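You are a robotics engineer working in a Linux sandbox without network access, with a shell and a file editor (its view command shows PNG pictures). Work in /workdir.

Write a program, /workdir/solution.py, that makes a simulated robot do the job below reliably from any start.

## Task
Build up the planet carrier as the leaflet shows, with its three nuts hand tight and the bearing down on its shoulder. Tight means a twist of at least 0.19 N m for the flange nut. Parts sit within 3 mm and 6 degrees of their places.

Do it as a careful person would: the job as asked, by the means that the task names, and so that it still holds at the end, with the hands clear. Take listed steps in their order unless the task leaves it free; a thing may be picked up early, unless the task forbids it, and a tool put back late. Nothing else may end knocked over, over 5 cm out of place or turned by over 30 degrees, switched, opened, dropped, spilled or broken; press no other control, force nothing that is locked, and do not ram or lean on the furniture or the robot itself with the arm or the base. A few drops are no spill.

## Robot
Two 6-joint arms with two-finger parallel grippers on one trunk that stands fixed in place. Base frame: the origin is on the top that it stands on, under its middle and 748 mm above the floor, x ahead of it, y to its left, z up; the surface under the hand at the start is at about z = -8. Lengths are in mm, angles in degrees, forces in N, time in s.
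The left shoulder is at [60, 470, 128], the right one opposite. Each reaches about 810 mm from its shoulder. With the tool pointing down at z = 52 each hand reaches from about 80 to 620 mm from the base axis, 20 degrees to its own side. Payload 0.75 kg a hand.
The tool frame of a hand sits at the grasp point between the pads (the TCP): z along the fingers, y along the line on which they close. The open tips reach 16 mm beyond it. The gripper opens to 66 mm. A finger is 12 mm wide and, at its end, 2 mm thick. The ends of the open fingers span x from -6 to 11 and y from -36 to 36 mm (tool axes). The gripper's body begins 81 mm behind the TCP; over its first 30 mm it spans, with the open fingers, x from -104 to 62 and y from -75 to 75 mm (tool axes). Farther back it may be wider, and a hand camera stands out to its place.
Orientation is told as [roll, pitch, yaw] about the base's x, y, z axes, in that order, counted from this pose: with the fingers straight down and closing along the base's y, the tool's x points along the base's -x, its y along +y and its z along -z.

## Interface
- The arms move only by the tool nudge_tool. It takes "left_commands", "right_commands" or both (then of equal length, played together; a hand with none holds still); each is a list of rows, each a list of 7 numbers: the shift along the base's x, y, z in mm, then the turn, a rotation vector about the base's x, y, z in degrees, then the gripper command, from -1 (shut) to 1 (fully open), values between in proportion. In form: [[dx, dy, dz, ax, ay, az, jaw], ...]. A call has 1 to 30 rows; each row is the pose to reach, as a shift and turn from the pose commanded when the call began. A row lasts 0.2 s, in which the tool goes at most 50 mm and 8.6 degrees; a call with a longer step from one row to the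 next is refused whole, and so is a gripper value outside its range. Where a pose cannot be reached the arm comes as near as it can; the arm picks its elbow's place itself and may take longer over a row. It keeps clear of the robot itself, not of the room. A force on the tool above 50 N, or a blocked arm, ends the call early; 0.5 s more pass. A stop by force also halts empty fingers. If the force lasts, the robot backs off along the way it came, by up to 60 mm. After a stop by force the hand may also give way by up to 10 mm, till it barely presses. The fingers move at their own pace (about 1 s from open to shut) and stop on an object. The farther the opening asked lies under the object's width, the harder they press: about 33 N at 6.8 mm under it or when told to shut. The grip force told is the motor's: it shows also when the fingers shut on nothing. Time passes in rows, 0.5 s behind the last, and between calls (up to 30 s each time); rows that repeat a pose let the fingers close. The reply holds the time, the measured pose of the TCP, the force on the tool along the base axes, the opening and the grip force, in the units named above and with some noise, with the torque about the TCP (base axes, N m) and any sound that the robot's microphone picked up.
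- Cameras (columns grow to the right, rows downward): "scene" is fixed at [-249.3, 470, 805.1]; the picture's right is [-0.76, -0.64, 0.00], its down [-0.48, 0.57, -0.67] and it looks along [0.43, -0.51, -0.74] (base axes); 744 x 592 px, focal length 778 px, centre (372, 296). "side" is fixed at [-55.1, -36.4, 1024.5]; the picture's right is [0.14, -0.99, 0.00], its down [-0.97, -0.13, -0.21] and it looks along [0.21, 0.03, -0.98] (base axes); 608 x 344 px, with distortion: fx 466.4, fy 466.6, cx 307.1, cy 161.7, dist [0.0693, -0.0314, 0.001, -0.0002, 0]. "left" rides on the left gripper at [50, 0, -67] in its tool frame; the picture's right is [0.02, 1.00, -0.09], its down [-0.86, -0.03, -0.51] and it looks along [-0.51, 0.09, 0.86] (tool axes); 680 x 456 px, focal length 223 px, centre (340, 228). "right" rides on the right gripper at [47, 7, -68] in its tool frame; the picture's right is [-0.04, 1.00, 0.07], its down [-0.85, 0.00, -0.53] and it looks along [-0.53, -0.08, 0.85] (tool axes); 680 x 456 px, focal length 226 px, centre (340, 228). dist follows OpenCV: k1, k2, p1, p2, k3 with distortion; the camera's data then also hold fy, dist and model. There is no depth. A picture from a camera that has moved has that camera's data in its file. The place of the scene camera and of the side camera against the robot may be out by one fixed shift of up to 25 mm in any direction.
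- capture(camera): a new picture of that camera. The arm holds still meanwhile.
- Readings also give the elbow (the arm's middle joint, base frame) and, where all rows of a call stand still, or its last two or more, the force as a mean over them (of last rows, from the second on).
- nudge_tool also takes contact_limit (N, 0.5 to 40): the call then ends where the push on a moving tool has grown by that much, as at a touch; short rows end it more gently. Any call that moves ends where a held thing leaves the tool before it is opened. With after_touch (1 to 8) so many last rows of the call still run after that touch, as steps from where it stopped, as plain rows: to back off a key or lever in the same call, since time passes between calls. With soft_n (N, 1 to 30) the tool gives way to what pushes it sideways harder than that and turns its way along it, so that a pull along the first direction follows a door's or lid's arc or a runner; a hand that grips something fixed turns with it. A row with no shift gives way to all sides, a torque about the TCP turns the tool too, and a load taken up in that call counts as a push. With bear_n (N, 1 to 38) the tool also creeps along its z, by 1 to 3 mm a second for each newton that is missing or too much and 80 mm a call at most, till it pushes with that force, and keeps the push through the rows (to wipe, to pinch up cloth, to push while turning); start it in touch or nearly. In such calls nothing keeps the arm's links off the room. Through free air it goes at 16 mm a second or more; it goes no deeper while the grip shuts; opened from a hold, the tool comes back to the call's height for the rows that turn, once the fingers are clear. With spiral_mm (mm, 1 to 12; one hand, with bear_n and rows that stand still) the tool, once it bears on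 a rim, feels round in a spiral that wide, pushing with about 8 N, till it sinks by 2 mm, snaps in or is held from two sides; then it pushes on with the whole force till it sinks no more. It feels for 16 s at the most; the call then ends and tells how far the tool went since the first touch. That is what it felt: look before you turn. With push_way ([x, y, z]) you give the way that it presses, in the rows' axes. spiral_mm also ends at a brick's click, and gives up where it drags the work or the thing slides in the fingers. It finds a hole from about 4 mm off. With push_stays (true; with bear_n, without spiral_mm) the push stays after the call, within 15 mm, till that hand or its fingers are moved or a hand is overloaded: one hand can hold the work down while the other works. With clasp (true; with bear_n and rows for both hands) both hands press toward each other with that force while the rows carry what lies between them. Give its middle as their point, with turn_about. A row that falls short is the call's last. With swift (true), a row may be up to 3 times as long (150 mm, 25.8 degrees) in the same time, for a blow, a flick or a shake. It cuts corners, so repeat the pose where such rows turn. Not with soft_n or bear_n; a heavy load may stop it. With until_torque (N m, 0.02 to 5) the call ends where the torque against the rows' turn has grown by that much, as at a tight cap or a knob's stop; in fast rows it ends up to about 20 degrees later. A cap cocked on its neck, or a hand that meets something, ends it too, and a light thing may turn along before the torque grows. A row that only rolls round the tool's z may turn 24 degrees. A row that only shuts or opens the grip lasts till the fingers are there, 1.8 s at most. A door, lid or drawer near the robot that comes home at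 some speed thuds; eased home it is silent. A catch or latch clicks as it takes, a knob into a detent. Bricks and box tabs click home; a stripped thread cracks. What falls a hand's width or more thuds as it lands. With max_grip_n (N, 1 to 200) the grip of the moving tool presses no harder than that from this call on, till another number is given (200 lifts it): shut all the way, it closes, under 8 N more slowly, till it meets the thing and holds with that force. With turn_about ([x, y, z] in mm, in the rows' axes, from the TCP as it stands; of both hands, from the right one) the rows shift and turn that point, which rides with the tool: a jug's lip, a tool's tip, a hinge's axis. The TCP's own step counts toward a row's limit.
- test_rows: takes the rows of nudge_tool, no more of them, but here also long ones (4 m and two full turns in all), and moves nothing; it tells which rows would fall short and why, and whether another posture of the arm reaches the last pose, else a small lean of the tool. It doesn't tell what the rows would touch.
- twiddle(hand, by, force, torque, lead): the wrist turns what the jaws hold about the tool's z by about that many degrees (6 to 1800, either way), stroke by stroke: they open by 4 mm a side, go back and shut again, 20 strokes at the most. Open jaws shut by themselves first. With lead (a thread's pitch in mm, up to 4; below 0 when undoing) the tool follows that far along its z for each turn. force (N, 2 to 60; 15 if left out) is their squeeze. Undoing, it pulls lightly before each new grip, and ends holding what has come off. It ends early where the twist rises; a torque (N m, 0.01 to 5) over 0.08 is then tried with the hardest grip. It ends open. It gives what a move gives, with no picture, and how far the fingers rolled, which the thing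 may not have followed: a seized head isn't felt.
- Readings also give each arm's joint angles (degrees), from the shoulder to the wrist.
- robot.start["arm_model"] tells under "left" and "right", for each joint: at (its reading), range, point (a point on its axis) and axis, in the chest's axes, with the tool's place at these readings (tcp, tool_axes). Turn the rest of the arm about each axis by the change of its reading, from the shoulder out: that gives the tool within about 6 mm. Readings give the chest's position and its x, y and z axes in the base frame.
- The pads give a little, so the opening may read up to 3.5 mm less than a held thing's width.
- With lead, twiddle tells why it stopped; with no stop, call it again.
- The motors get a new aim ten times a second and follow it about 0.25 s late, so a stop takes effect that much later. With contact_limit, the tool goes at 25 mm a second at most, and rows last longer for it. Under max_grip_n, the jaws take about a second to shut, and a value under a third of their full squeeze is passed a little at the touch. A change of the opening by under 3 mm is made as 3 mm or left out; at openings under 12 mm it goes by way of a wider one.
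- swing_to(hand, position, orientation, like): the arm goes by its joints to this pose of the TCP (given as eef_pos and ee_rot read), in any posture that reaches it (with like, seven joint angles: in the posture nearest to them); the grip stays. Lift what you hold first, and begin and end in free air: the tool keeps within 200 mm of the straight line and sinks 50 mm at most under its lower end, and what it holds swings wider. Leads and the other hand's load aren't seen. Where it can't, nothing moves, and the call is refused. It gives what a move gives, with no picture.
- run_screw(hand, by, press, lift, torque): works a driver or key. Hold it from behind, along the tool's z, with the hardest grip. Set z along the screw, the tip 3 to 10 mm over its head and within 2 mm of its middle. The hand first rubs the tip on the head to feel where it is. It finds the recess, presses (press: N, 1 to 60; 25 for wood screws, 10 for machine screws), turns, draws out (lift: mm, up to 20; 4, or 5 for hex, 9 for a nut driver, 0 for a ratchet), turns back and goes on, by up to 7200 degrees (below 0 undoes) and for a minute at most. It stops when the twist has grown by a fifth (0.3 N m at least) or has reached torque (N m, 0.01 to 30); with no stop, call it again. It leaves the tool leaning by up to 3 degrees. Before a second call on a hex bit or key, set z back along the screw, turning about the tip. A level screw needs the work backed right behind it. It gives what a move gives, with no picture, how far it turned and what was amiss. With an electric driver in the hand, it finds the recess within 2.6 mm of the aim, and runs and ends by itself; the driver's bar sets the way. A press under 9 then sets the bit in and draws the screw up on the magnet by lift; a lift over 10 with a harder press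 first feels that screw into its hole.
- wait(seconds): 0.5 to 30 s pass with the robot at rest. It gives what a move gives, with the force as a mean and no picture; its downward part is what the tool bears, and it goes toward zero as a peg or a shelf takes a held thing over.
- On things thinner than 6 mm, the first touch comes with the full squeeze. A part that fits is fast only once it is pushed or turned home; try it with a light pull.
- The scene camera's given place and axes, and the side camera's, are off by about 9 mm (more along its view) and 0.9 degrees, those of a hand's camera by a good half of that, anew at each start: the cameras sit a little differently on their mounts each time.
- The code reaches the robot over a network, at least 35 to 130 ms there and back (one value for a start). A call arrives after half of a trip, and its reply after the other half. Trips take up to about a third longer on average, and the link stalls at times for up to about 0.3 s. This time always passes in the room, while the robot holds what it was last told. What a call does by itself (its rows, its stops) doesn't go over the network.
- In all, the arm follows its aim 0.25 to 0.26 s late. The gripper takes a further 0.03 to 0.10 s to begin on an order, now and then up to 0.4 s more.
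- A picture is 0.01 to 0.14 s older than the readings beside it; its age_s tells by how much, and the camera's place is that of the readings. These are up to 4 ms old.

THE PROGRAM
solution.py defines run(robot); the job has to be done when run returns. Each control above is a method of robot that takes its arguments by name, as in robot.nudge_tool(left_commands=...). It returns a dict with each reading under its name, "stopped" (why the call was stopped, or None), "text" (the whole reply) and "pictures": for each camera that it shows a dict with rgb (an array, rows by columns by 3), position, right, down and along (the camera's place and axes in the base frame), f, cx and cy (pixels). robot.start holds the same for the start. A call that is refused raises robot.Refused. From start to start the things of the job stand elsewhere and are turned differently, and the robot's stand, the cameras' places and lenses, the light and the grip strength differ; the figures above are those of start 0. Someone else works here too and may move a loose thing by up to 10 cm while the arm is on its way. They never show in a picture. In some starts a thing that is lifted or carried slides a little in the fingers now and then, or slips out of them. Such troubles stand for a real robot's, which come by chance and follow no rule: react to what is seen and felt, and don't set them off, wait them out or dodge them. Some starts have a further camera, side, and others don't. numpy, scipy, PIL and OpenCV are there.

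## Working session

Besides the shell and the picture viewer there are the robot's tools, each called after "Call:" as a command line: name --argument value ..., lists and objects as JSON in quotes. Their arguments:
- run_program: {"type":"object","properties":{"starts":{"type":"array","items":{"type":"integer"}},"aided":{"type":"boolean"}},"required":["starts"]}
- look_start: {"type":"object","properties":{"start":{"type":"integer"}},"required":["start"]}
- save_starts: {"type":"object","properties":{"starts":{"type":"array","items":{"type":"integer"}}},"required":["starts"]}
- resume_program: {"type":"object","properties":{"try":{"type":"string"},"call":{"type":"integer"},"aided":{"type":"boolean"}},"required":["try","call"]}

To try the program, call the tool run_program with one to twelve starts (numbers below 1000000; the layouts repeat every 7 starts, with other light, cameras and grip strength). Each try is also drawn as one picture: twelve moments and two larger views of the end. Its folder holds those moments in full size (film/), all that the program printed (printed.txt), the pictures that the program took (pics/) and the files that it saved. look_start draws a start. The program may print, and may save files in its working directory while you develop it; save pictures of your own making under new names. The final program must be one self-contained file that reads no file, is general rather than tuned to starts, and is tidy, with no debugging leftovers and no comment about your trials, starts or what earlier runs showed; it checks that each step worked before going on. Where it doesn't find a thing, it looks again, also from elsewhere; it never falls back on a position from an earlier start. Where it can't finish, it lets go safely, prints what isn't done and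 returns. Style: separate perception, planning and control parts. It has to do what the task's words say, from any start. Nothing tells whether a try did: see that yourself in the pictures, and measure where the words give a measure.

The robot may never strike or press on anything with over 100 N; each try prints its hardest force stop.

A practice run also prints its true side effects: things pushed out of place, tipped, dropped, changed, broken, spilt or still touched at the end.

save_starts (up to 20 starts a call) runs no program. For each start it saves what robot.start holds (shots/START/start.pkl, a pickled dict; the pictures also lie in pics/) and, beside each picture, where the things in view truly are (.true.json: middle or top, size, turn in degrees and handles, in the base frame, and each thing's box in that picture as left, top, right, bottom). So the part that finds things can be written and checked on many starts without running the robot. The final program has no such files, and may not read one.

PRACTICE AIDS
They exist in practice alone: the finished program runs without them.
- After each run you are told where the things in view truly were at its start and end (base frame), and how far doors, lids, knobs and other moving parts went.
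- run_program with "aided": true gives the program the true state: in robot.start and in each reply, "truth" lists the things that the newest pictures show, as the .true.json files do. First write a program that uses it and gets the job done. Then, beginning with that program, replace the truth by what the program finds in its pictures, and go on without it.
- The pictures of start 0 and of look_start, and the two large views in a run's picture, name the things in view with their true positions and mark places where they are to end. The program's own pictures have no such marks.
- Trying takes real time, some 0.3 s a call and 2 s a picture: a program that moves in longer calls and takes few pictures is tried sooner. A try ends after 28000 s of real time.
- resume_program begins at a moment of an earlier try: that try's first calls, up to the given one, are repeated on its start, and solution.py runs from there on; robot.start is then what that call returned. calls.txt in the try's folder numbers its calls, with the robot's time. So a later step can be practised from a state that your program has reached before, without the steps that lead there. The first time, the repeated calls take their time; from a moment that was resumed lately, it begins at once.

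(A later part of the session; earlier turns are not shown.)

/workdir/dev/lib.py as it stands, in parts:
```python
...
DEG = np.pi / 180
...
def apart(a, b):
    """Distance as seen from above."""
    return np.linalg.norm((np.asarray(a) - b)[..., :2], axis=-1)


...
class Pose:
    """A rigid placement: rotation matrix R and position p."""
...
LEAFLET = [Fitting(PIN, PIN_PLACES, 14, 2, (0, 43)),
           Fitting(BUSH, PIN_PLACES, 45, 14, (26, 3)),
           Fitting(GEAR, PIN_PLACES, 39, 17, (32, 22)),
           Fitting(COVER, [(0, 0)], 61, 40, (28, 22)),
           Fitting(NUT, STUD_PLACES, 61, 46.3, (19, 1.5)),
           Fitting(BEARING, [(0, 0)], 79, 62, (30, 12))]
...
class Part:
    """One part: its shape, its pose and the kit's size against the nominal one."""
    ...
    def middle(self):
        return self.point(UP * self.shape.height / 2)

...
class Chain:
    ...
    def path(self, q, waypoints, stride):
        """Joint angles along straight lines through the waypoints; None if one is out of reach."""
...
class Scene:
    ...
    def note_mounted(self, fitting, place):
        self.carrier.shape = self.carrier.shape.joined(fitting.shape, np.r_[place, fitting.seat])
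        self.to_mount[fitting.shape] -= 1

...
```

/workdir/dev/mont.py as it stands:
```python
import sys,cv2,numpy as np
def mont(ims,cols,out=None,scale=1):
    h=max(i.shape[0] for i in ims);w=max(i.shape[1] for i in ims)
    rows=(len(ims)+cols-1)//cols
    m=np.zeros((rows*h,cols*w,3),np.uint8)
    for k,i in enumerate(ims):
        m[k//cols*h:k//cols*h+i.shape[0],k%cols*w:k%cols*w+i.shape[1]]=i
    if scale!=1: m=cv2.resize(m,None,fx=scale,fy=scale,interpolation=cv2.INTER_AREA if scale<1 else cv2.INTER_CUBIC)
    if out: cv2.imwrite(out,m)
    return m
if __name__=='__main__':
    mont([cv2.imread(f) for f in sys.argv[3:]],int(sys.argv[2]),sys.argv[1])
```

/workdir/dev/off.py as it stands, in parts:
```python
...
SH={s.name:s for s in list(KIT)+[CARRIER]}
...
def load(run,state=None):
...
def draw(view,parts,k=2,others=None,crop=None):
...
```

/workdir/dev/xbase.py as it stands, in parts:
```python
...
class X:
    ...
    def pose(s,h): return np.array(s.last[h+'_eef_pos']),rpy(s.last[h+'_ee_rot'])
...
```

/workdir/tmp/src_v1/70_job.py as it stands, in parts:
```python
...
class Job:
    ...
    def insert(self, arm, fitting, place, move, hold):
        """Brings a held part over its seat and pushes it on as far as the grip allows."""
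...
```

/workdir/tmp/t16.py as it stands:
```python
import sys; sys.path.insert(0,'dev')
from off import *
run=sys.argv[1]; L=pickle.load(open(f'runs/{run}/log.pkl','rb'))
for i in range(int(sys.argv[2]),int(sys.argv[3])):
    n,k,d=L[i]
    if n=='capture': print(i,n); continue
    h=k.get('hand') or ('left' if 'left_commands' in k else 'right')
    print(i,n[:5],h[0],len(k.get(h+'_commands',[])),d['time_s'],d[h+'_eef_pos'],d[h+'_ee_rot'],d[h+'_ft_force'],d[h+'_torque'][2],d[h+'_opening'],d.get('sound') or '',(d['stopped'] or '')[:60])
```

Call:
run_program --starts '[7,8,9,10,11,13,15,19]' --aided true

```text
start 7: the program ran to its end; ended at 486 s after 333 calls; force stops 0; side effects: none; picture: runs/019_start7/film.png
truly, at the start (base frame, mm): planet pin middle [13.0, 131.0, 15.0], turned -48.0 degrees; flanged bush middle [65.0, 132.0, 6.0], turned -73.0 degrees; planet gear middle [268.0, 180.0, 4.0], turned -90.0 degrees; planet pin middle [25.0, 200.0, 15.0], turned -117.0 degrees; flanged bush middle [164.0, 147.0, 6.0], turned -113.0 degrees; planet gear middle [240.0, 276.0, 4.0], turned -117.0 degrees; planet pin middle [83.0, 243.0, 15.0], turned -98.0 degrees; flanged bush middle [142.0, 235.0, 6.0], turned -108.0 degrees; planet gear middle [272.0, 342.0, 4.0], turned -28.0 degrees; carrier cover middle [206.0, -212.0, 13.0], turned -66.0 degrees; blue-sealed bearing middle [185.0, -370.0, -1.0], turned -119.0 degrees; flange nut middle [17.0, -185.0, -1.0], turned -105.0 degrees; flange nut middle [71.0, -242.0, -1.0], turned -97.0 degrees; flange nut middle [68.0, -292.0, -1.0], turned -85.0 degrees; leaflet middle [485.0, 49.0, 129.0], turned -82.0 degrees; planet carrier middle [183.0, -40.0, 25.0], turned -130.0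 degrees
truly, at the end (base frame, mm): planet pin middle [13.0, 131.0, 15.0], turned -48.0 degrees; flanged bush middle [65.0, 132.0, 6.0], turned -73.0 degrees; planet gear middle [268.0, 180.0, 4.0], turned -90.0 degrees; planet pin middle [217.0, -68.0, 18.0], turned -86.0 degrees; flanged bush middle [163.0, 145.0, 6.0], turned -114.0 degrees; planet gear middle [240.0, 276.0, 4.0], turned -117.0 degrees; planet pin middle [101.0, 189.0, 1.0], turned -148.0 degrees; flanged bush middle [142.0, 235.0, 6.0], turned -108.0 degrees; planet gear middle [272.0, 342.0, 4.0], turned -28.0 degrees; carrier cover middle [206.0, -212.0, 13.0], turned -66.0 degrees; blue-sealed bearing middle [185.0, -370.0, -1.0], turned -119.0 degrees; flange nut middle [17.0, -185.0, -1.0], turned -105.0 degrees; flange nut middle [71.0, -242.0, -1.0], turned -97.0 degrees; flange nut middle [68.0, -292.0, -1.0], turned -85.0 degrees; planet carrier middle [183.0, -40.0, 25.0], turned -130.0 degrees; leaflet middle [485.0, 49.0, 129.0], turned -82.0 degrees
160 dev drop
175 help pin 30
178 the pin has moved
187 help pin 7
190 the pin has moved
206 the pin has moved
215 help pin 6
233 the fingers missed the pin
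251 the pin has moved
259 the pin has moved
270 help pin 16
273 the pin has moved
280 help pin 16
299 the fingers missed the pin
308 help pin 16
311 the pin has moved
319 help pin 16
322 the pin has moved
329 help pin 16
332 the pin has moved
Stopped, because the pin has moved. Not mounted: 1 x cover, 1 x bearing, 3 x gear, 3 x bush, 3 x nut, 2 x pin.

start 8: the program ran to its end; ended at 1141 s after 546 calls; force stops 0; side effects: none; picture: runs/019_start8/film.png
truly, at the start (base frame, mm): planet pin middle [77.0, 27.0, 17.0], turned -42.0 degrees; flanged bush middle [149.0, 44.0, 8.0], turned -101.0 degrees; planet gear middle [273.0, 51.0, 7.0], turned -43.0 degrees; planet pin middle [197.0, 217.0, 17.0], turned -94.0 degrees; flanged bush middle [104.0, 110.0, 8.0], turned -68.0 degrees; planet gear middle [281.0, 183.0, 7.0], turned -81.0 degrees; planet pin middle [39.0, 90.0, 17.0], turned -62.0 degrees; flanged bush middle [7.0, 217.0, 8.0], turned -81.0 degrees; planet gear middle [178.0, 269.0, 7.0], turned -17.0 degrees; carrier cover middle [295.0, -251.0, 15.0], turned -59.0 degrees; blue-sealed bearing middle [216.0, -459.0, 2.0], turned -51.0 degrees; flange nut middle [54.0, -96.0, 2.0], turned -101.0 degrees; flange nut middle [33.0, -261.0, 2.0], turned -54.0 degrees; flange nut middle [120.0, -237.0, 2.0], turned -95.0 degrees; planet carrier middle [230.0, -57.0, 25.0], turned -105.0 degrees; leaflet middle [522.0, -101.0, 127.0], turned -92.0 degrees
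truly, at the end (base frame, mm): planet pin middle [77.0, 27.0, 17.0], turned -42.0 degrees; flanged bush middle [153.0, 46.0, 8.0], turned -99.0 degrees; planet gear middle [273.0, 51.0, 7.0], turned -43.0 degrees; planet pin middle [253.0, 27.0, 4.0], turned -119.0 degrees; flanged bush middle [104.0, 110.0, 8.0], turned -68.0 degrees; planet gear middle [281.0, 183.0, 7.0], turned -81.0 degrees; planet pin middle [39.0, 90.0, 17.0], turned -62.0 degrees; flanged bush middle [7.0, 217.0, 8.0], turned -81.0 degrees; planet gear middle [178.0, 269.0, 7.0], turned -17.0 degrees; carrier cover middle [295.0, -251.0, 15.0], turned -59.0 degrees; blue-sealed bearing middle [216.0, -459.0, 2.0], turned -51.0 degrees; flange nut middle [54.0, -96.0, 2.0], turned -101.0 degrees; flange nut middle [33.0, -261.0, 2.0], turned -54.0 degrees; flange nut middle [120.0, -237.0, 2.0], turned -95.0 degrees; planet carrier middle [230.0, -57.0, 25.0], turned -105.0 degrees; leaflet middle [522.0, -101.0, 127.0], turned -92.0 degrees
109 dev drop
153 the pin has moved
230 the pin has moved
263 the pin has moved
297 the pin has moved
331 the pin has moved
406 the pin has moved
440 the pin has moved
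453 help pin 52
472 the fingers missed the pin
481 help pin 52
500 the fingers met something beside the pin
507 help pin 52
527 the fingers missed the pin
545 the pin has moved
Stopped, because the pin has moved. Not mounted: 1 x cover, 1 x bearing, 3 x gear, 3 x bush, 3 x nut, 3 x pin.

start 9: the program ran to its end; ended at 527 s after 323 calls; force stops 0; side effects: none; picture: runs/019_start9/film.png
truly, at the start (base frame, mm): planet pin middle [41.0, 150.0, 15.0], turned -67.0 degrees; flanged bush middle [128.0, 170.0, 5.0], turned -100.0 degrees; planet gear middle [232.0, 158.0, 4.0], turned -69.0 degrees; planet pin middle [62.0, 198.0, 15.0], turned -106.0 degrees; flanged bush middle [113.0, 236.0, 5.0], turned -108.0 degrees; planet gear middle [170.0, 266.0, 4.0], turned -87.0 degrees; planet pin middle [2.0, 231.0, 15.0], turned -112.0 degrees; flanged bush middle [92.0, 291.0, 5.0], turned -117.0 degrees; planet gear middle [250.0, 384.0, 4.0], turned -37.0 degrees; carrier cover middle [205.0, -234.0, 13.0], turned -73.0 degrees; blue-sealed bearing middle [270.0, -346.0, -1.0], turned -78.0 degrees; flange nut middle [8.0, -83.0, -1.0], turned -34.0 degrees; flange nut middle [24.0, -221.0, -1.0], turned -81.0 degrees; flange nut middle [76.0, -305.0, -1.0], turned -127.0 degrees; leaflet middle [417.0, 145.0, 117.0], turned -72.0 degrees; planet carrier middle [218.0, -7.0, 24.0], turned -99.0 degrees
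truly, at the end (base frame, mm): planet pin middle [176.0, 94.0, 1.0], turned -74.0 degrees; flanged bush middle [128.0, 170.0, 5.0], turned -100.0 degrees; planet gear middle [232.0, 158.0, 4.0], turned -69.0 degrees; planet pin middle [258.0, -11.0, 17.0], turned -93.0 degrees; flanged bush middle [113.0, 236.0, 5.0], turned -108.0 degrees; planet gear middle [170.0, 266.0, 4.0], turned -87.0 degrees; planet pin middle [2.0, 231.0, 15.0], turned -112.0 degrees; flanged bush middle [92.0, 291.0, 5.0], turned -117.0 degrees; planet gear middle [250.0, 384.0, 4.0], turned -37.0 degrees; carrier cover middle [205.0, -234.0, 13.0], turned -73.0 degrees; blue-sealed bearing middle [270.0, -346.0, -1.0], turned -78.0 degrees; flange nut middle [8.0, -83.0, -1.0], turned -34.0 degrees; flange nut middle [24.0, -221.0, -1.0], turned -81.0 degrees; flange nut middle [76.0, -305.0, -1.0], turned -127.0 degrees; planet carrier middle [217.0, -5.0, 24.0], turned -98.0 degrees
168 dev drop
207 help pin 11
210 the pin has moved
247 help pin 105
250 the pin has moved
255 help pin 105
258 the pin has moved
263 help pin 105
266 the pin has moved
271 help pin 105
274 the pin has moved
279 help pin 105
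282 the pin has moved
287 help pin 105
290 the pin has moved
295 help pin 105
298 the pin has moved
303 help pin 105
306 the pin has moved
311 help pin 105
314 the pin has moved
319 help pin 105
322 the pin has moved
Stopped, because the pin has moved. Not mounted: 1 x cover, 1 x bearing, 3 x gear, 3 x bush, 3 x nut, 2 x pin.

start 10: the program ran to its end; ended at 559 s after 357 calls; force stops 0; side effects: none; picture: runs/019_start10/film.png
truly, at the start (base frame, mm): planet pin middle [206.0, 202.0, 16.0], turned -106.0 degrees; flanged bush middle [77.0, 130.0, 7.0], turned -111.0 degrees; planet gear middle [242.0, 130.0, 6.0], turned -89.0 degrees; planet pin middle [38.0, 158.0, 16.0], turned -100.0 degrees; flanged bush middle [118.0, 213.0, 7.0], turned -64.0 degrees; planet gear middle [277.0, 230.0, 6.0], turned -96.0 degrees; planet pin middle [86.0, 299.0, 16.0], turned -85.0 degrees; flanged bush middle [315.0, 282.0, 7.0], turned -97.0 degrees; planet gear middle [236.0, 326.0, 6.0], turned -74.0 degrees; carrier cover middle [188.0, -174.0, 14.0], turned -88.0 degrees; blue-sealed bearing middle [209.0, -387.0, 1.0], turned -74.0 degrees; flange nut middle [53.0, -119.0, 2.0], turned -112.0 degrees; flange nut middle [-4.0, -199.0, 2.0], turned -66.0 degrees; flange nut middle [55.0, -308.0, 2.0], turned -83.0 degrees; leaflet middle [462.0, -23.0, 136.0], turned -80.0 degrees; planet carrier middle [201.0, -19.0, 24.0], turned -67.0 degrees
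truly, at the end (base frame, mm): planet pin middle [181.0, 111.0, 3.0], turned -71.0 degrees; flanged bush middle [77.0, 130.0, 7.0], turned -111.0 degrees; planet gear middle [242.0, 130.0, 6.0], turned -89.0 degrees; planet pin middle [38.0, 158.0, 16.0], turned -100.0 degrees; flanged bush middle [116.0, 213.0, 7.0], turned -64.0 degrees; planet gear middle [277.0, 230.0, 6.0], turned -96.0 degrees; planet pin middle [86.0, 299.0, 16.0], turned -85.0 degrees; flanged bush middle [315.0, 282.0, 7.0], turned -97.0 degrees; planet gear middle [236.0, 326.0, 6.0], turned -74.0 degrees; carrier cover middle [188.0, -174.0, 14.0], turned -88.0 degrees; blue-sealed bearing middle [209.0, -387.0, 1.0], turned -74.0 degrees; flange nut middle [53.0, -119.0, 2.0], turned -112.0 degrees; flange nut middle [-4.0, -199.0, 2.0], turned -66.0 degrees; flange nut middle [55.0, -308.0, 2.0], turned -83.0 degrees; planet carrier middle [201.0, -19.0, 24.0], turned -67.0 degrees; leaflet middle [462.0, -23.0, 136.0], turned -80.0 degrees
115 dev drop
138 help pin 13
142 the pin has moved
180 help pin 12
183 the pin has moved
190 help pin 12
201 the pin has moved
209 help pin 12
212 the pin has moved
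219 help pin 12
222 the pin has moved
229 help pin 12
232 the pin has moved
239 help pin 12
258 the fingers missed the pin
267 help pin 12
286 the fingers missed the pin
295 help pin 12
315 the fingers missed the pin
325 help pin 12
328 the pin has moved
335 help pin 12
354 the fingers missed the pin
Stopped, because the fingers missed the pin. Not mounted: 1 x cover, 1 x bearing, 3 x gear, 3 x bush, 3 x nut, 3 x pin.

start 11: the program ran to its end; ended at 585 s after 433 calls; force stops 0; side effects: none; picture: runs/019_start11/film.png
truly, at the start (base frame, mm): planet pin middle [59.0, 129.0, 11.0], turned -76.0 degrees; flanged bush middle [20.0, 106.0, 3.0], turned -58.0 degrees; planet gear middle [215.0, 135.0, 1.0], turned -67.0 degrees; planet pin middle [66.0, 188.0, 11.0], turned -100.0 degrees; flanged bush middle [166.0, 206.0, 3.0], turned -52.0 degrees; planet gear middle [272.0, 273.0, 1.0], turned -101.0 degrees; planet pin middle [73.0, 260.0, 11.0], turned -92.0 degrees; flanged bush middle [108.0, 301.0, 3.0], turned -80.0 degrees; planet gear middle [180.0, 371.0, 1.0], turned -130.0 degrees; carrier cover middle [207.0, -210.0, 9.0], turned -81.0 degrees; blue-sealed bearing middle [316.0, -317.0, -3.0], turned -51.0 degrees; flange nut middle [132.0, -88.0, -3.0], turned -97.0 degrees; flange nut middle [21.0, -229.0, -3.0], turned -48.0 degrees; flange nut middle [56.0, -206.0, -3.0], turned -44.0 degrees; leaflet middle [457.0, 44.0, 132.0], turned -98.0 degrees; planet carrier middle [223.0, -6.0, 20.0], turned -132.0 degrees
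truly, at the end (base frame, mm): planet pin middle [142.0, 74.0, -2.0], turned 171.0 degrees; flanged bush middle [20.0, 106.0, 3.0], turned -58.0 degrees; planet gear middle [215.0, 135.0, 1.0], turned -67.0 degrees; planet pin middle [66.0, 188.0, 11.0], turned -100.0 degrees; flanged bush middle [166.0, 206.0, 3.0], turned -52.0 degrees; planet gear middle [272.0, 273.0, 1.0], turned -101.0 degrees; planet pin middle [73.0, 260.0, 11.0], turned -92.0 degrees; flanged bush middle [108.0, 301.0, 3.0], turned -80.0 degrees; planet gear middle [180.0, 371.0, 1.0], turned -130.0 degrees; carrier cover middle [207.0, -210.0, 9.0], turned -81.0 degrees; blue-sealed bearing middle [316.0, -317.0, -3.0], turned -51.0 degrees; flange nut middle [132.0, -88.0, -3.0], turned -97.0 degrees; flange nut middle [21.0, -229.0, -3.0], turned -48.0 degrees; flange nut middle [56.0, -206.0, -3.0], turned -44.0 degrees; planet carrier middle [223.0, -2.0, 20.0], turned -134.0 degrees; leaflet middle [457.0, 44.0, 132.0], turned -98.0 degrees
112 dev drop
133 help pin 83
155 the fingers met something beside the pin
162 help pin 83
204 help pin 93
222 the fingers met something beside the pin
229 help pin 93
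239 the pin has moved
246 help pin 93
264 the fingers met something beside the pin
271 help pin 93
289 the fingers met something beside the pin
296 help pin 93
314 the fingers met something beside the pin
321 help pin 93
344 the pin has moved
351 help pin 93
362 the pin has moved
369 help pin 93
388 the fingers met something beside the pin
395 help pin 93
406 the pin has moved
413 help pin 93
432 the fingers met something beside the pin
Stopped, because the fingers met something beside the pin. Not mounted: 1 x cover, 1 x bearing, 3 x gear, 3 x bush, 3 x nut, 3 x pin.

start 13: the program ran to its end; ended at 1911 s after 1397 calls; force stops 0; side effects: none; picture: runs/019_start13/film.png
truly, at the start (base frame, mm): planet pin middle [72.0, 182.0, 16.0], turned -97.0 degrees; flanged bush middle [188.0, 120.0, 6.0], turned -78.0 degrees; planet gear middle [270.0, 146.0, 5.0], turned -85.0 degrees; planet pin middle [18.0, 145.0, 16.0], turned -72.0 degrees; flanged bush middle [126.0, 262.0, 6.0], turned -107.0 degrees; planet gear middle [270.0, 254.0, 5.0], turned -109.0 degrees; planet pin middle [93.0, 219.0, 16.0], turned -135.0 degrees; flanged bush middle [112.0, 324.0, 6.0], turned -75.0 degrees; planet gear middle [319.0, 343.0, 5.0], turned -48.0 degrees; carrier cover middle [248.0, -206.0, 14.0], turned -89.0 degrees; blue-sealed bearing middle [191.0, -341.0, 0.0], turned -95.0 degrees; flange nut middle [73.0, -130.0, 1.0], turned -95.0 degrees; flange nut middle [23.0, -129.0, 1.0], turned -123.0 degrees; flange nut middle [23.0, -180.0, 1.0], turned -128.0 degrees; leaflet middle [453.0, 61.0, 135.0], turned -93.0 degrees; planet carrier middle [175.0, -30.0, 24.0], turned -74.0 degrees
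truly, at the end (base frame, mm): planet pin middle [214.0, -19.0, 18.0], turned -81.0 degrees; flanged bush middle [213.0, -19.0, 20.0], turned -87.0 degrees; planet gear middle [213.0, -19.0, 22.0], turned -41.0 degrees; planet pin middle [166.0, -70.0, 18.0], turned -66.0 degrees; flanged bush middle [146.0, -3.0, 20.0], turned -138.0 degrees; planet gear middle [146.0, -3.0, 22.0], turned -39.0 degrees; planet pin middle [146.0, -3.0, 18.0], turned -156.0 degrees; flanged bush middle [166.0, -70.0, 20.0], turned -39.0 degrees; planet gear middle [165.0, -69.0, 22.0], turned 49.0 degrees; carrier cover middle [175.0, -31.0, 53.0], turned -74.0 degrees; blue-sealed bearing middle [175.0, -31.0, 61.0], turned -70.0 degrees; flange nut middle [187.0, 19.0, 46.0], turned -107.0 degrees; flange nut middle [126.0, -45.0, 46.0], turned -146.0 degrees; flange nut middle [212.0, -66.0, 46.0], turned -145.0 degrees; planet carrier middle [175.0, -31.0, 24.0], turned -73.0 degrees; leaflet middle [453.0, 61.0, 135.0], turned -93.0 degrees
262 dev drop
289 the bush has moved
401 dev drop
554 dev drop
575 help gear 20
tamp gear 13.8
tamp gear 16.1
776 dev drop
tamp gear 15.2
886 dev drop
twist 0.37
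twist 0.32
twist 0.32
1314 dev drop
tamp bearing 12.1
The carrier is built up.

start 15: the program ran to its end; ended at 912 s after 460 calls; force stops 0; side effects: none; picture: runs/019_start15/film.png
truly, at the start (base frame, mm): planet pin middle [77.0, 27.0, 17.0], turned -42.0 degrees; flanged bush middle [149.0, 44.0, 8.0], turned -101.0 degrees; planet gear middle [273.0, 51.0, 7.0], turned -43.0 degrees; planet pin middle [197.0, 217.0, 17.0], turned -94.0 degrees; flanged bush middle [104.0, 110.0, 8.0], turned -68.0 degrees; planet gear middle [281.0, 183.0, 7.0], turned -81.0 degrees; planet pin middle [39.0, 90.0, 17.0], turned -62.0 degrees; flanged bush middle [7.0, 217.0, 8.0], turned -81.0 degrees; planet gear middle [178.0, 269.0, 7.0], turned -17.0 degrees; carrier cover middle [295.0, -251.0, 15.0], turned -59.0 degrees; blue-sealed bearing middle [216.0, -459.0, 2.0], turned -51.0 degrees; flange nut middle [54.0, -96.0, 2.0], turned -101.0 degrees; flange nut middle [33.0, -261.0, 2.0], turned -54.0 degrees; flange nut middle [120.0, -237.0, 2.0], turned -95.0 degrees; leaflet middle [522.0, -101.0, 127.0], turned -92.0 degrees; planet carrier middle [230.0, -57.0, 25.0], turned -105.0 degrees
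truly, at the end (base frame, mm): planet pin middle [77.0, 27.0, 17.0], turned -42.0 degrees; flanged bush middle [149.0, 44.0, 8.0], turned -101.0 degrees; planet gear middle [273.0, 51.0, 7.0], turned -43.0 degrees; planet pin middle [175.0, 145.0, 4.0], turned -66.0 degrees; flanged bush middle [104.0, 110.0, 8.0], turned -68.0 degrees; planet gear middle [281.0, 183.0, 7.0], turned -81.0 degrees; planet pin middle [39.0, 90.0, 17.0], turned -62.0 degrees; flanged bush middle [7.0, 217.0, 8.0], turned -81.0 degrees; planet gear middle [178.0, 269.0, 7.0], turned -17.0 degrees; carrier cover middle [295.0, -251.0, 15.0], turned -59.0 degrees; blue-sealed bearing middle [203.0, -535.0, 2.0], turned -51.0 degrees; flange nut middle [54.0, -96.0, 2.0], turned -101.0 degrees; flange nut middle [33.0, -261.0, 2.0], turned -54.0 degrees; flange nut middle [120.0, -237.0, 2.0], turned -95.0 degrees; planet carrier middle [230.0, -57.0, 25.0], turned -105.0 degrees; clipboard middle [494.0, 436.0, 6.0], turned -63.0 degrees
109 dev drop
124 help pin 28
127 the pin has moved
140 help pin 21
143 the pin has moved
180 help pin 28
191 the pin has moved
315 help pin 92
326 the pin has moved
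423 help pin 19
427 the pin has moved
437 help pin 19
460 the pin has moved
460 the arm has no way there
460 the arm has no way there
460 the arm has no way there
460 the arm has no way there
460 the arm has no way there
Stopped, because the arm has no way there. Not mounted: 1 x cover, 1 x bearing, 3 x gear, 3 x bush, 3 x nut, 3 x pin.
460 the arm has no way there
460 the arm has no way there
460 the arm has no way there
460 the arm has no way there
The hand could not be taken clear, because the arm has no way there.

start 19: the program ran to its end; ended at 980 s after 572 calls; force stops 0; side effects: none; picture: runs/019_start19/film.png
truly, at the start (base frame, mm): planet pin middle [74.0, 164.0, 16.0], turned -116.0 degrees; flanged bush middle [226.0, 139.0, 6.0], turned -114.0 degrees; planet gear middle [300.0, 132.0, 5.0], turned -80.0 degrees; planet pin middle [74.0, 220.0, 16.0], turned -96.0 degrees; flanged bush middle [0.0, 213.0, 6.0], turned -68.0 degrees; planet gear middle [299.0, 252.0, 5.0], turned -86.0 degrees; planet pin middle [177.0, 230.0, 16.0], turned -98.0 degrees; flanged bush middle [74.0, 314.0, 6.0], turned -44.0 degrees; planet gear middle [178.0, 384.0, 5.0], turned -71.0 degrees; carrier cover middle [262.0, -213.0, 14.0], turned -49.0 degrees; blue-sealed bearing middle [319.0, -336.0, 0.0], turned -115.0 degrees; flange nut middle [85.0, -39.0, 0.0], turned -84.0 degrees; flange nut middle [29.0, -179.0, 0.0], turned -86.0 degrees; flange nut middle [40.0, -224.0, 0.0], turned -92.0 degrees; planet carrier middle [213.0, 14.0, 25.0], turned -95.0 degrees; leaflet middle [492.0, 93.0, 126.0], turned -81.0 degrees
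truly, at the end (base frame, mm): planet pin middle [196.0, 51.0, 18.0], turned 72.0 degrees; flanged bush middle [237.0, 142.0, 6.0], turned -78.0 degrees; planet gear middle [300.0, 132.0, 5.0], turned -80.0 degrees; planet pin middle [146.0, 125.0, 2.0], turned -24.0 degrees; flanged bush middle [0.0, 213.0, 6.0], turned -68.0 degrees; planet gear middle [299.0, 252.0, 5.0], turned -86.0 degrees; planet pin middle [257.0, 8.0, 18.0], turned -105.0 degrees; flanged bush middle [74.0, 314.0, 6.0], turned -44.0 degrees; planet gear middle [178.0, 384.0, 5.0], turned -71.0 degrees; carrier cover middle [262.0, -213.0, 14.0], turned -49.0 degrees; blue-sealed bearing middle [319.0, -336.0, 0.0], turned -115.0 degrees; flange nut middle [85.0, -39.0, 0.0], turned -84.0 degrees; flange nut middle [29.0, -179.0, 0.0], turned -86.0 degrees; flange nut middle [40.0, -224.0, 0.0], turned -92.0 degrees; planet carrier middle [214.0, 12.0, 25.0], turned -95.0 degrees; leaflet middle [492.0, 93.0, 126.0], turned -81.0 degrees
114 dev drop
154 help pin 90
268 dev drop
289 help pin 21
309 the fingers missed the pin
356 help pin 91
470 dev drop
493 help pin 15
496 the pin has moved
Stopped, because no hand can bring a pin to its seat. Not mounted: 1 x cover, 1 x bearing, 3 x gear, 3 x bush, 3 x nut, 1 x pin.
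```

```bash
cd /workdir; cat >> dev/off.py <<'E'

def scans(run):
    L,ch,S,mk=load(run); SC=pickle.load(open(f'/workdir/runs/{run}/scans.pkl','rb'))
    def setup(j):
        name,ids,tiles,least,parts,mounted,res=SC[j]
        S.parts=[Part(SH[n],Pose(R,p),S.scale) for n,R,p in parts]
        for fi,pl in mounted: S.note_mounted(LEAFLET[fi],pl)
        T={}
        for i in ids:
            for e in L[i][2].get('truth') or []:
                if e['name'].split()[-1]==name: T[tuple(e['centre'])]=e
        return SH[name],[mk(i) for i in ids],np.array(tiles),least,list(T.values()),[Part(SH[name],Pose(*r),S.scale) for r in res]
    return L,ch,S,mk,SC,setup
E
cat > tmp/t22.py <<'E'
import sys; sys.path.insert(0,'dev')
from off import *
rows=[]
for k in (7,9,10,11,15,19):
    L,ch,S,mk,SC,setup=scans(f'019_start{k}')
    for j in range(len(SC)):
        if len(SC[j][1])>3: continue
        sh,V,tiles,least,T,res=setup(j); T=[e for e in T if e['tilt']>20]
        if T and apart(tiles,T[0]['centre']).min()<45: break
    print(k,j,T[0]['centre'],T[0]['tilt'],T[0]['yaw'],[(p.middle.round(),round(p.pose.tilt/DEG)) for p in res])
    rows.append(np.vstack([draw(v,res[:1] if i==0 else [],3,S.parts,(T[0]['centre'],250)) for i,v in enumerate(V)]))
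cv2.imwrite('tmp/a.png',np.hstack(rows))
E
python3 -B tmp/t22.py
```

```text
7 0 [101.0, 189.0, 1.0] 90 -148.0 [(array([ 60., 129.,  15.]), 30)]
9 0 [176.0, 94.0, 1.0] 90 -74.0 []
10 0 [181.0, 111.0, 3.0] 90 -71.0 [(array([204., -13.,  30.]), 13), (array([184., 110.,   2.]), 88)]
11 0 [176.0, 5.0, 12.0] 90 -75.0 [(array([176.,   3.,  13.]), 83)]
15 0 [175.0, 145.0, 4.0] 90 -66.0 [(array([274., 187.,  28.]), 28), (array([174., 151.,   1.]), 87)]
19 2 [205.0, 112.0, 2.0] 90 -131.0 [(array([204., 113.,   2.]), 90)]
```

View /workdir/tmp/a.png

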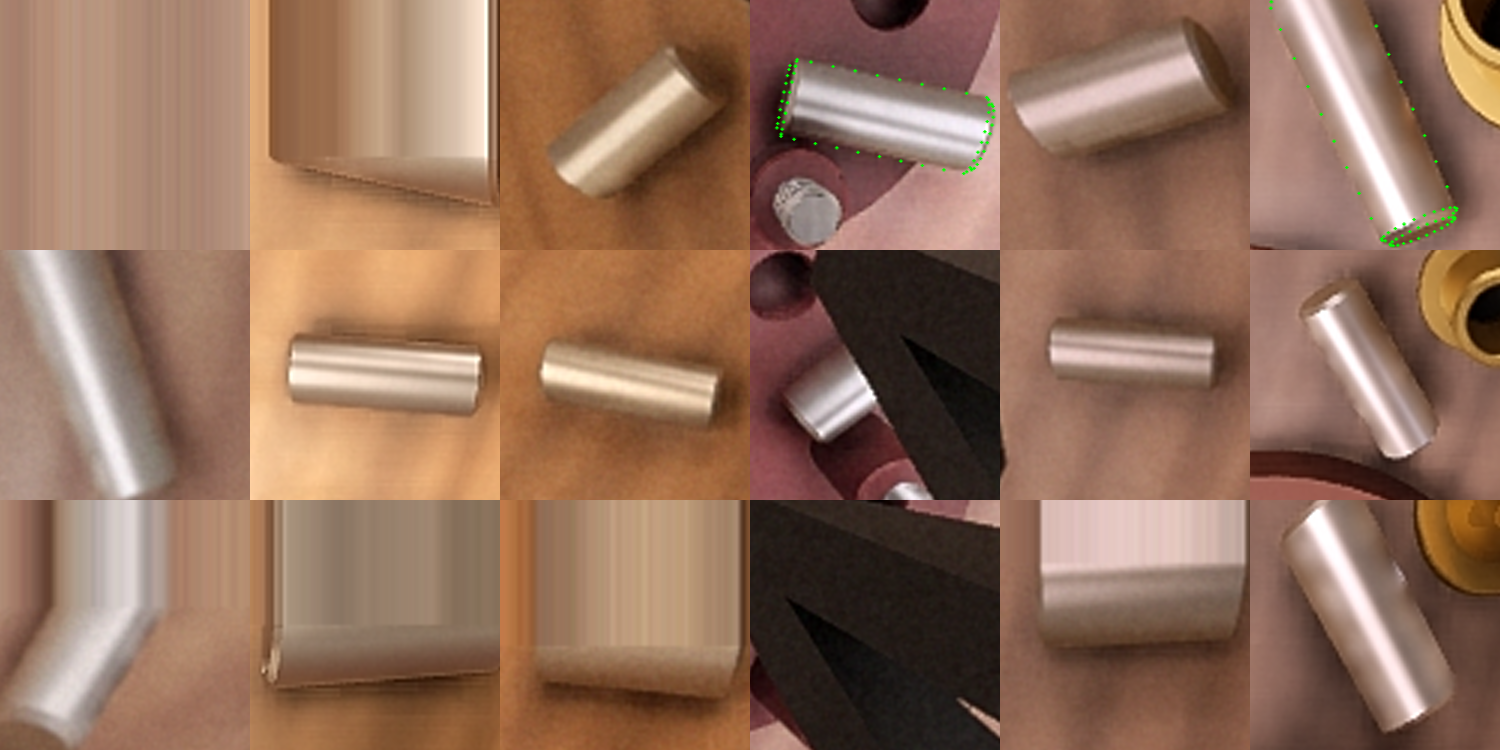

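```bash
cd /workdir && for k in 7 8 9 10 11 13 15 19; do echo $k $(stat -c %y runs/019_start$k/state.pkl | cut -c12-16) $(stat -c %y runs/019_start$k/log.pkl | cut -c12-16) $(grep DONE runs/019_start$k/dbg.txt); done; for k in 7 9 10 11; do echo == $k; grep -E "^scan|truth|took" runs/019_start$k/dbg.txt | sed 's/\.0//g' | cut -c1-190 | head -12; done
```

```text
7 01:32 01:41 DONE 120.39262243
8 01:32 01:56 DONE 542.171042167
9 01:32 01:42 DONE 174.974371069
10 01:33 01:43 DONE 153.771427761
11 01:32 01:42 DONE 106.61384737
13 01:32 02:19 DONE 302.4442316
15 01:32 01:52 DONE 432.073558346
19 01:32 01:50 DONE 313.449528426
== 7
scan pin [([60, 129, 15], 30, 49, 0.8), ([60, 135, 13], 21, 17, 0.79), ([63, 131, 13], 20, 51, 0.79), ([58, 132, 16], 32, 30, 0.77)]
  scan 0 took 7 7 3
  truth [-47.4   1.8  -0. ] 0
scan pin [([157, 144, 9], 7, 136, 0.73), ([160, 150, 8], 17, -146, 0.72), ([160, 150, 8], 17, -146, 0.72), ([155, 147, 9], 3, -113, 0.72)]
  scan 1 took 5 7 2
  truth [-56.1  44.9  -7.5] 90
scan pin [([67, 131, 17], 0, -165, 0.65), ([67, 131, 17], 0, -158, 0.65), ([67, 131, 17], 0, -173, 0.64), ([67, 131, 17], 0, 167, 0.64)]
  scan 2 took 7 6 3
  truth [-53.8   0.2  -2.3] 0
scan pin [([156, 147, 9], 6, -127, 0.76), ([166, 147, 9], 27, -174, 0.72), ([164, 152, 10], 27, -144, 0.67), ([151, 144, 17], 0, -160, 0.64)]
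  scan 3 took 3 6 2
  truth [-55.   41.9  -7.9] 90
== 9
scan pin [([197, 79, 1], 84, -72, 0.34), ([213, 1, 25], 31, -178, 0.26), ([222, 0, 24], 32, 46, 0.26), ([197, 78, -2], 96, 106, 0.26)]
  scan 0 took 6 7 3
scan pin [([127, 189, 8], 57, -75, 0.57), ([119, 185, 8], 56, -50, 0.56), ([125, 184, 5], 44, -62, 0.55), ([128, 185, 5], 45, -75, 0.55)]
  scan 1 took 32 35 6
scan pin [([115, 237, 18], 11, 68, 0.56), ([117, 240, 15], 0, -119, 0.54), ([117, 240, 15], 0, -92, 0.51), ([117, 240, 15], 0, -121, 0.51)]
  scan 2 took 8 7 3
  truth [-113.2   -5.6   -3.4] 0
scan pin [([109, 298, 10], 36, -164, 0.43), ([109, 296, 13], 33, 177, 0.41), ([111, 296, 17], 41, -180, 0.39), ([109, 301, 12], 44, -152, 0.39)]
  scan 3 took 7 7 3
scan pin [([5, 384, 4], 79, 90, 0.63), ([6, 384, 4], 80, 90, 0.61), ([10, 384, 1], 99, -92, 0.6), ([97, 391, 6], 80, 135, 0.56)]
  scan 4 took 31 34 6
scan pin [([74, 342, -2], 100, 92, 0.32), ([32, 342, -5], 99, 90, 0.32), ([-38, 451, 4], 89, -85, 0.3), ([72, 342, -3], 99, 88, 0.27)]
== 10
scan pin [([204, -13, 30], 13, 138, 0.52), ([184, 110, 2], 88, -160, 0.49), ([202, -13, 30], 7, 123, 0.47), ([183, 110, 2], 88, -161, 0.46)]
  scan 0 took 7 6 3
  truth [-23.  124.1 -26.9] 90
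scan pin [([216, 46, 49], 12, 39, 0.38), ([186, -73, 22], 33, 47, 0.38), ([194, -75, 23], 30, 94, 0.37), ([217, 45, 48], 13, 59, 0.37)]
  scan 1 took 8 7 3
scan pin [([74, 139, 1], 38, -58, 0.6), ([192, -165, 53], 24, 101, 0.56), ([70, 138, 2], 45, -40, 0.53), ([77, 142, 3], 44, -76, 0.49)]
  scan 2 took 33 35 6
scan pin [([121, 210, 10], 12, 152, 0.77), ([116, 211, 16], 0, 52, 0.74), ([116, 211, 16], 0, 52, 0.74), ([116, 211, 16], 0, 74, 0.73)]
  scan 3 took 7 7 3
  truth [-35.1  89.2   6. ] 0
== 11
scan pin [([176, 3, 13], 83, -164, 0.55), ([175, 3, 13], 84, -165, 0.52), ([176, 3, 13], 84, -165, 0.47), ([175, 4, 13], 84, -172, 0.45)]
  scan 0 took 6 6 3
  truth [ 0.4  1.8 -0.6] 90
scan pin [([141, 71, -2], 93, 80, 0.49), ([141, 71, -1], 88, -100, 0.49), ([141, 71, -2], 94, 79, 0.47), ([214, 127, 12], 0, -58, 0.38)]
  scan 1 took 6 6 3
  truth [ 0.6  3.4 -0.1] 90
```

```bash
cd /workdir && grep -A14 -n "^HELP" runs/019_start11/dbg.txt | cut -c1-170 | head -60; grep -A5 -n "^HELP" runs/019_start9/dbg.txt | cut -c1-200 | sed -n 8,22p
```

```text
36:HELP 15.174556077075534 29.174556077075536 [23.04187824804085, -29.89961923472346, 0.9112807273055927] [0.0, 48.00000000000001, 59.99999999999999]
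37-TAKE 136 left pin [195.13   8.56  10.01] [ 88.  47.  56. -29. 103.  94.]
38-follow pin [-2.92 -1.69  0.09] -0.5 0.56 0.56
39-follow pin [-0.68 -0.21 -0.  ] 0.1 0.57 0.57
40-FAILURE 155 the fingers met something beside the pin
41-refresh carrier [ 0.1  -0.11 -0.22] 3 0.78
42-refresh gear [-0.06 -0.03 -0.19] 3 0.69
43-refresh pin [ 3.04  3.24 -0.35] 3 0.33
44:HELP 15.174556077075534 29.174556077075536 [7.208398156411429e-14, -8.000000000000007, 12.791743672214784] [0.0, -15.999999999999995, -100.0]
45-TAKE 164 left pin [194.57   9.91   9.75] [80. 29. 80. -9. 73. 94.]
46-follow pin [-1.13 -0.59  0.15] -0.5 0.42 0.41
47-follow pin [-0.76 -0.45  0.12] -0.3 0.5 0.5
48-shut [ 0.14 -0.04 -2.45] -1.3745560770755336
49-follow pin [-0.37 -0.08  0.14] -0.2 0.4 0.43
50-PUT 181 [142.21  87.55   9.21] [ 74.   8. 119.  10.  40. -35.]
51-  press [-0.2  0.8 -2.9] 0.0 0.9 13.8
52-  press [ 0.7 -0.5 -5.7] 0.0 1.0 13.8
53-  press [ 0.8 -0.3 -9. ] 0.0 1.1 13.8
54-  press [  0.7  -0.6 -12.3] 0.0 0.7 13.8
55-  press [  0.9  -1.3 -15.4] 0.0 1.3 13.8
56-  press [  1.2  -1.7 -16.9] 0.0 7.1 13.8
57-  press [  1.2  -1.8 -16.9] -0.4 6.8 13.8
58-scan pin [([141.0, 71.0, -2.0], 93, 80, 0.49), ([141.0, 71.0, -1.0], 88, -100, 0.49), ([141.0, 71.0, -2.0], 94, 79, 0.47), ([214.0, 127.0, 12.0], 0, -58, 0.38)]
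--
62:HELP 15.174556077075534 29.174556077075536 [-3.9576142032980306e-14, -40.00000000000002, -99.80844371776585] [0.0, 48.00000000000001, 19.999999999999996]
63-TAKE 206 left pin [137.96  50.57  -0.77] [ 68.   4. 133.  69.  23. -96.]
64-follow pin [-0.45 -1.05 -0.16] 0.4 0.49 0.47
65-follow pin [ 0.12 -1.46 -0.19] 0.7 0.47 0.51
66-FAILURE 222 the fingers met something beside the pin
67-refresh carrier [-1.06  3.3   0.44] 3 0.81
68-refresh gear [-0.12 -0.03 -0.06] 3 0.74
69-refresh bush [ 0.09  0.16 -0.16] 2 0.81
70-refresh pin [0.15 2.92 0.3 ] 3 0.5
71:HELP 15.174556077075534 29.174556077075536 [-6.671836581560144e-14, -40.000000000000014, -100.29954370624216] [0.0, 48.00000000000001, 119.99999999999999]
72-TAKE 231 left pin [137.77  50.98  -0.82] [ 67.   3. 134.  69.  23. -97.]
73-follow pin [-0.31 -0.99 -0.16] 0.4 0.42 0.45
74-follow pin [ 0.18 -1.73 -0.18] 1.2 0.49 0.49
75-FAILURE 239 the pin has moved
76-refresh carrier [-0.08  0.05 -0.1 ] 3 0.83
77-refresh gear [-0.04  0.03 -0.17] 3 0.75
78-refresh bush [-0.26  0.02 -0.14] 2 0.77
79-refresh pin [0.06 2.55 0.26] 3 0.52
80:HELP 15.174556077075534 29.174556077075536 [-1.0173278329701407e-13, -40.00000000000003, -100.02816796111253] [0.0, 48.00000000000001, 119.99999999999999]
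81-TAKE 248 left pin [137.7   50.81  -0.9 ] [ 68.   4. 133.  67.  23. -94.]
82-follow pin [-0.14 -1.1  -0.18] 0.5 0.43 0.44
83-follow pin [-0.06 -1.18 -0.16] 0.5 0.45 0.45
84-FAILURE 264 the fingers met something beside the pin
85-refresh carrier [0.06 0.03 0.07] 3 0.82
86-refresh gear [ 0.   -0.03 -0.04] 3 0.73
87-refresh bush [ 0.31  0.1  -0.17] 2 0.82
88-refresh pin [0.4  2.47 0.22] 3 0.49
89:HELP 15.174556077075534 29.174556077075536 [-1.478343879580598e-13, -40.00000000000006, -99.73918412734075] [0.0, 48.00000000000001, 119.99999999999999]
90-TAKE 273 left pin [137.9   51.    -1.02] [ 68.   3. 134.  69.  23. -96.]
91-follow pin [-0.71 -2.14 -0.03] 0.3 0.53 0.53
92-follow pin [ 0.51 -1.31 -0.13] 0.8 0.48 0.51
93-FAILURE 289 the fingers met something beside the pin
94-refresh carrier [-0.02 -0.12 -0.08] 3 0.82
95-refresh gear [ 0.02 -0.08 -0.02] 3 0.74
96-refresh bush [-0.22 -0.19  0.26] 2 0.82
97-refresh pin [0.14 3.44 0.2 ] 3 0.49
83:HELP 16.044483207367467 30.044483207367467 [-3.312496209290626e-14, 24.000000000000007, -95.37352487898475] [0.0, -48.00000000000001, -19.99999999999999]
84-TAKE 249 left pin [ 38.21 319.99   3.13] [144.   9. 117.   5.  76. -26.]
85-follow pin [0. 0. 0.] 0.0 0.0 0.0
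86-FAILURE 250 the pin has moved
87:HELP 16.044483207367467 30.044483207367467 [-3.542897425473128e-14, 32.00000000000001, -95.37352487898475] [0.0, -39.99999999999999, -40.00000000000002]
88-TAKE 257 left pin [ 38.21 319.99   3.13] [140.  13. 113.   9.  82. -32.]
89-follow pin [0. 0. 0.] 0.0 0.0 0.0
90-FAILURE 258 the pin has moved
91:HELP 16.044483207367467 30.044483207367467 [-3.542897425473128e-14, 32.00000000000001, -95.37352487898475] [0.0, -39.99999999999999, -40.00000000000002]
92-TAKE 265 left pin [ 38.21 319.99   3.13] [140.  13. 113.   9.  82. -32.]
93-follow pin [0. 0. 0.] 0.0 0.0 0.0
94-FAILURE 266 the pin has moved
95:HELP 16.044483207367467 30.044483207367467 [-3.542897425473128e-14, 32.00000000000001, -95.37352487898475] [0.0, -39.99999999999999, -40.00000000000002]
96-TAKE 273 left pin [ 38.21 319.99   3.13] [141.  14. 113.   9.  81. -32.]
97-follow pin [0. 0. 0.] 0.0 0.0 0.0
```

```bash
cd /workdir && python3 -B tmp/t16.py 019_start11 205 224; python3 -B tmp/t16.py 019_start11 250 265;  python3 -B tmp/t16.py 019_start11 146 156; python3 -B tmp/t16.py 019_start15 455 461; ls runs/019_start11/ov | sed -n 1,14p | tr '\n' ' '; python3 dev/mont.py tmp/a.png 3 runs/019_start11/ov/01[34]*follow.jpg runs/019_start11/ov/02[01]*follow.jpg runs/019_start11/ov/025*follow.jpg
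```

```text
205 nudge l 2 295.0 [112.6, 45.1, 95.2] [1.4, 13.8, -61.3] [0.1, 3.7, -0.5] -0.08 65.8  
206 nudge l 12 298.0 [138.5, 83.2, 49.9] [0.5, -39.6, -103.0] [0.4, -0.8, 1.4] 0.0 28.8  
207 capture
208 nudge l 2 299.0 [138.8, 82.7, 42.7] [0.6, -40.0, -102.8] [0.0, -1.3, 1.3] -0.01 28.8  
209 nudge l 2 300.0 [141.9, 82.4, 38.5] [0.7, -39.9, -101.6] [0.7, 0.0, 2.0] -0.01 28.8  
210 nudge l 2 300.9 [140.7, 81.8, 36.5] [0.5, -40.1, -101.7] [0.9, -0.9, 1.9] 0.04 28.8  
211 nudge l 2 301.9 [139.9, 81.3, 35.6] [0.5, -40.5, -101.9] [-0.2, -0.6, 2.1] 0.07 28.8  
212 nudge l 2 302.9 [138.9, 81.5, 32.3] [-0.4, -40.4, -101.1] [0.5, 0.3, 1.3] -0.02 28.8  
213 nudge l 2 303.8 [138.2, 81.1, 32.1] [-0.2, -40.3, -101.3] [0.7, -1.0, 2.1] 0.0 28.8  
214 nudge l 2 304.8 [138.2, 81.1, 30.1] [0.1, -40.3, -101.9] [0.9, -1.4, 1.5] 0.03 28.8  
215 capture
216 nudge l 2 306.0 [139.8, 79.8, 23.8] [0.5, -40.7, -101.2] [0.7, -0.8, 2.3] -0.03 28.8  
217 nudge l 2 307.1 [138.7, 79.5, 18.0] [0.4, -40.7, -101.2] [0.5, -1.2, 2.7] -0.04 28.8  
218 nudge l 2 308.0 [139.2, 79.1, 16.1] [0.0, -40.8, -100.5] [-0.1, -0.9, 2.5] 0.03 28.8  
219 nudge l 2 309.0 [139.3, 78.3, 14.3] [-0.4, -40.9, -99.8] [1.1, -1.0, 2.2] 0.03 28.8  
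220 nudge l 2 309.9 [137.5, 80.0, 11.4] [-0.2, -40.5, -100.9] [-0.7, 0.8, 1.0] 0.04 28.8  
221 nudge l 2 310.9 [137.9, 79.5, 11.3] [-0.1, -40.7, -100.7] [-1.3, 3.5, 7.4] -0.03 28.5  
222 nudge l 2 311.9 [138.3, 79.0, 11.4] [0.1, -41.0, -100.3] [-2.9, 16.0, 16.4] 0.19 27.8  
223 nudge l 4 313.3 [139.1, 86.7, 89.7] [-0.5, -38.0, -99.6] [0.4, 1.0, -3.4] -0.01 28.8  
250 nudge l 2 353.4 [138.0, 85.4, 42.1] [1.5, -39.5, -104.2] [0.1, -0.9, 2.4] -0.01 28.8  
251 nudge l 2 354.4 [139.9, 83.6, 37.7] [1.0, -39.8, -102.6] [0.5, -0.4, 2.0] -0.01 28.8  
252 nudge l 2 355.3 [140.2, 81.3, 36.2] [0.6, -40.4, -101.8] [0.6, -0.3, 1.1] -0.02 28.8  
253 nudge l 2 356.3 [140.4, 80.4, 34.6] [0.5, -40.6, -101.6] [0.5, -0.9, 2.5] -0.01 28.8  
254 nudge l 2 357.2 [140.0, 81.9, 32.4] [0.4, -40.3, -101.8] [0.4, -0.5, 2.1] 0.04 28.8  
255 nudge l 2 358.2 [139.9, 81.8, 31.6] [0.3, -40.3, -101.6] [0.8, -0.6, 1.9] -0.01 28.8  
256 nudge l 2 359.1 [138.8, 81.9, 29.7] [-0.3, -40.3, -101.4] [-0.5, -0.4, 0.8] 0.02 28.8  
257 capture
258 nudge l 2 360.2 [139.4, 80.1, 23.4] [-0.3, -40.7, -101.1] [-0.8, 0.5, 1.0] -0.01 28.8  
259 nudge l 2 361.1 [140.7, 79.7, 18.7] [0.0, -40.7, -101.0] [0.6, -0.9, 1.3] -0.01 28.8  
260 nudge l 2 362.1 [140.7, 79.5, 15.9] [0.0, -40.8, -100.8] [1.1, -0.6, 2.1] 0.0 28.8  
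261 nudge l 2 363.1 [138.0, 79.8, 13.5] [0.2, -41.1, -101.7] [-0.2, -0.8, 2.4] 0.06 28.8  
262 nudge l 2 364.0 [138.5, 80.1, 11.5] [-0.8, -40.9, -99.9] [0.7, 3.2, 4.2] -0.02 28.5  
263 nudge l 2 365.0 [138.5, 80.1, 11.5] [-0.9, -40.9, -99.8] [-2.5, 3.2, 6.7] 0.1 28.5  
264 nudge l 2 365.9 [138.7, 80.0, 11.5] [-0.6, -41.1, -100.0] [-2.6, 13.0, 11.8] 0.24 28.0  
146 nudge l 2 210.6 [166.4, -1.3, 35.0] [24.6, -30.4, -1.1] [0.1, -1.6, 2.1] -0.01 29.0  
147 nudge l 2 211.5 [166.4, -1.4, 32.9] [24.6, -30.4, -1.2] [-0.2, -1.2, 1.5] 0.0 29.0  
148 nudge l 2 212.5 [166.9, -1.8, 32.0] [24.5, -30.6, -1.2] [0.4, 0.1, 1.3] -0.03 29.0  
149 nudge l 2 213.4 [167.0, -1.8, 32.0] [24.5, -30.8, -1.2] [-0.1, -1.6, 2.8] -0.01 29.0  
150 nudge l 2 214.4 [166.9, -2.0, 31.9] [24.5, -31.0, -1.3] [0.2, 3.1, 5.4] -0.05 28.5  
151 nudge l 2 215.3 [166.9, -2.1, 31.9] [24.5, -31.1, -1.3] [-0.4, 3.5, 7.4] -0.02 28.5  
152 nudge l 2 216.3 [166.9, -2.1, 31.8] [24.5, -31.1, -1.3] [-1.5, -0.4, 5.9] -0.02 28.2  
153 nudge l 2 217.2 [166.8, -2.2, 31.8] [24.5, -31.3, -1.5] [-0.9, 0.2, 7.5] -0.01 28.2  
154 nudge l 2 218.2 [166.8, -2.2, 31.8] [24.5, -31.3, -1.5] [-1.4, 0.3, 8.4] -0.02 28.2  
155 nudge l 2 219.1 [166.7, -2.2, 31.8] [24.6, -31.6, -1.7] [-2.7, 4.6, 11.3] -0.08 28.5  
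455 nudge r 2 908.0 [63.5, -99.8, 61.4] [-7.8, 12.0, -75.0] [-0.2, 0.6, 1.7] 0.0 29.1  
456 nudge r 2 909.0 [63.5, -99.3, 60.2] [-7.8, 12.0, -75.0] [-0.8, 1.2, 2.7] -0.01 29.1  
457 nudge r 2 910.0 [62.2, -99.8, 58.8] [-8.3, 12.5, -74.9] [-0.2, 0.8, 1.5] 0.02 29.1  
458 nudge r 2 911.1 [62.8, -99.6, 56.9] [-8.0, 12.7, -75.0] [0.8, 1.0, 1.2] 0.04 29.1  
459 nudge r 2 912.1 [62.9, -100.7, 54.9] [-8.2, 12.2, -75.6] [0.0, 0.1, 1.6] 0.05 29.1  
460 capture
0095_follow.jpg 0102_follow.jpg 0111_follow.jpg 0123_seat.jpg 0129_found.jpg 0137_follow.jpg 0143_follow.jpg 0165_follow.jpg 0171_follow.jpg 0180_follow.jpg 0182_put.jpg 0200_found.jpg 0207_follow.jpg 0215_follow.jpg 
```

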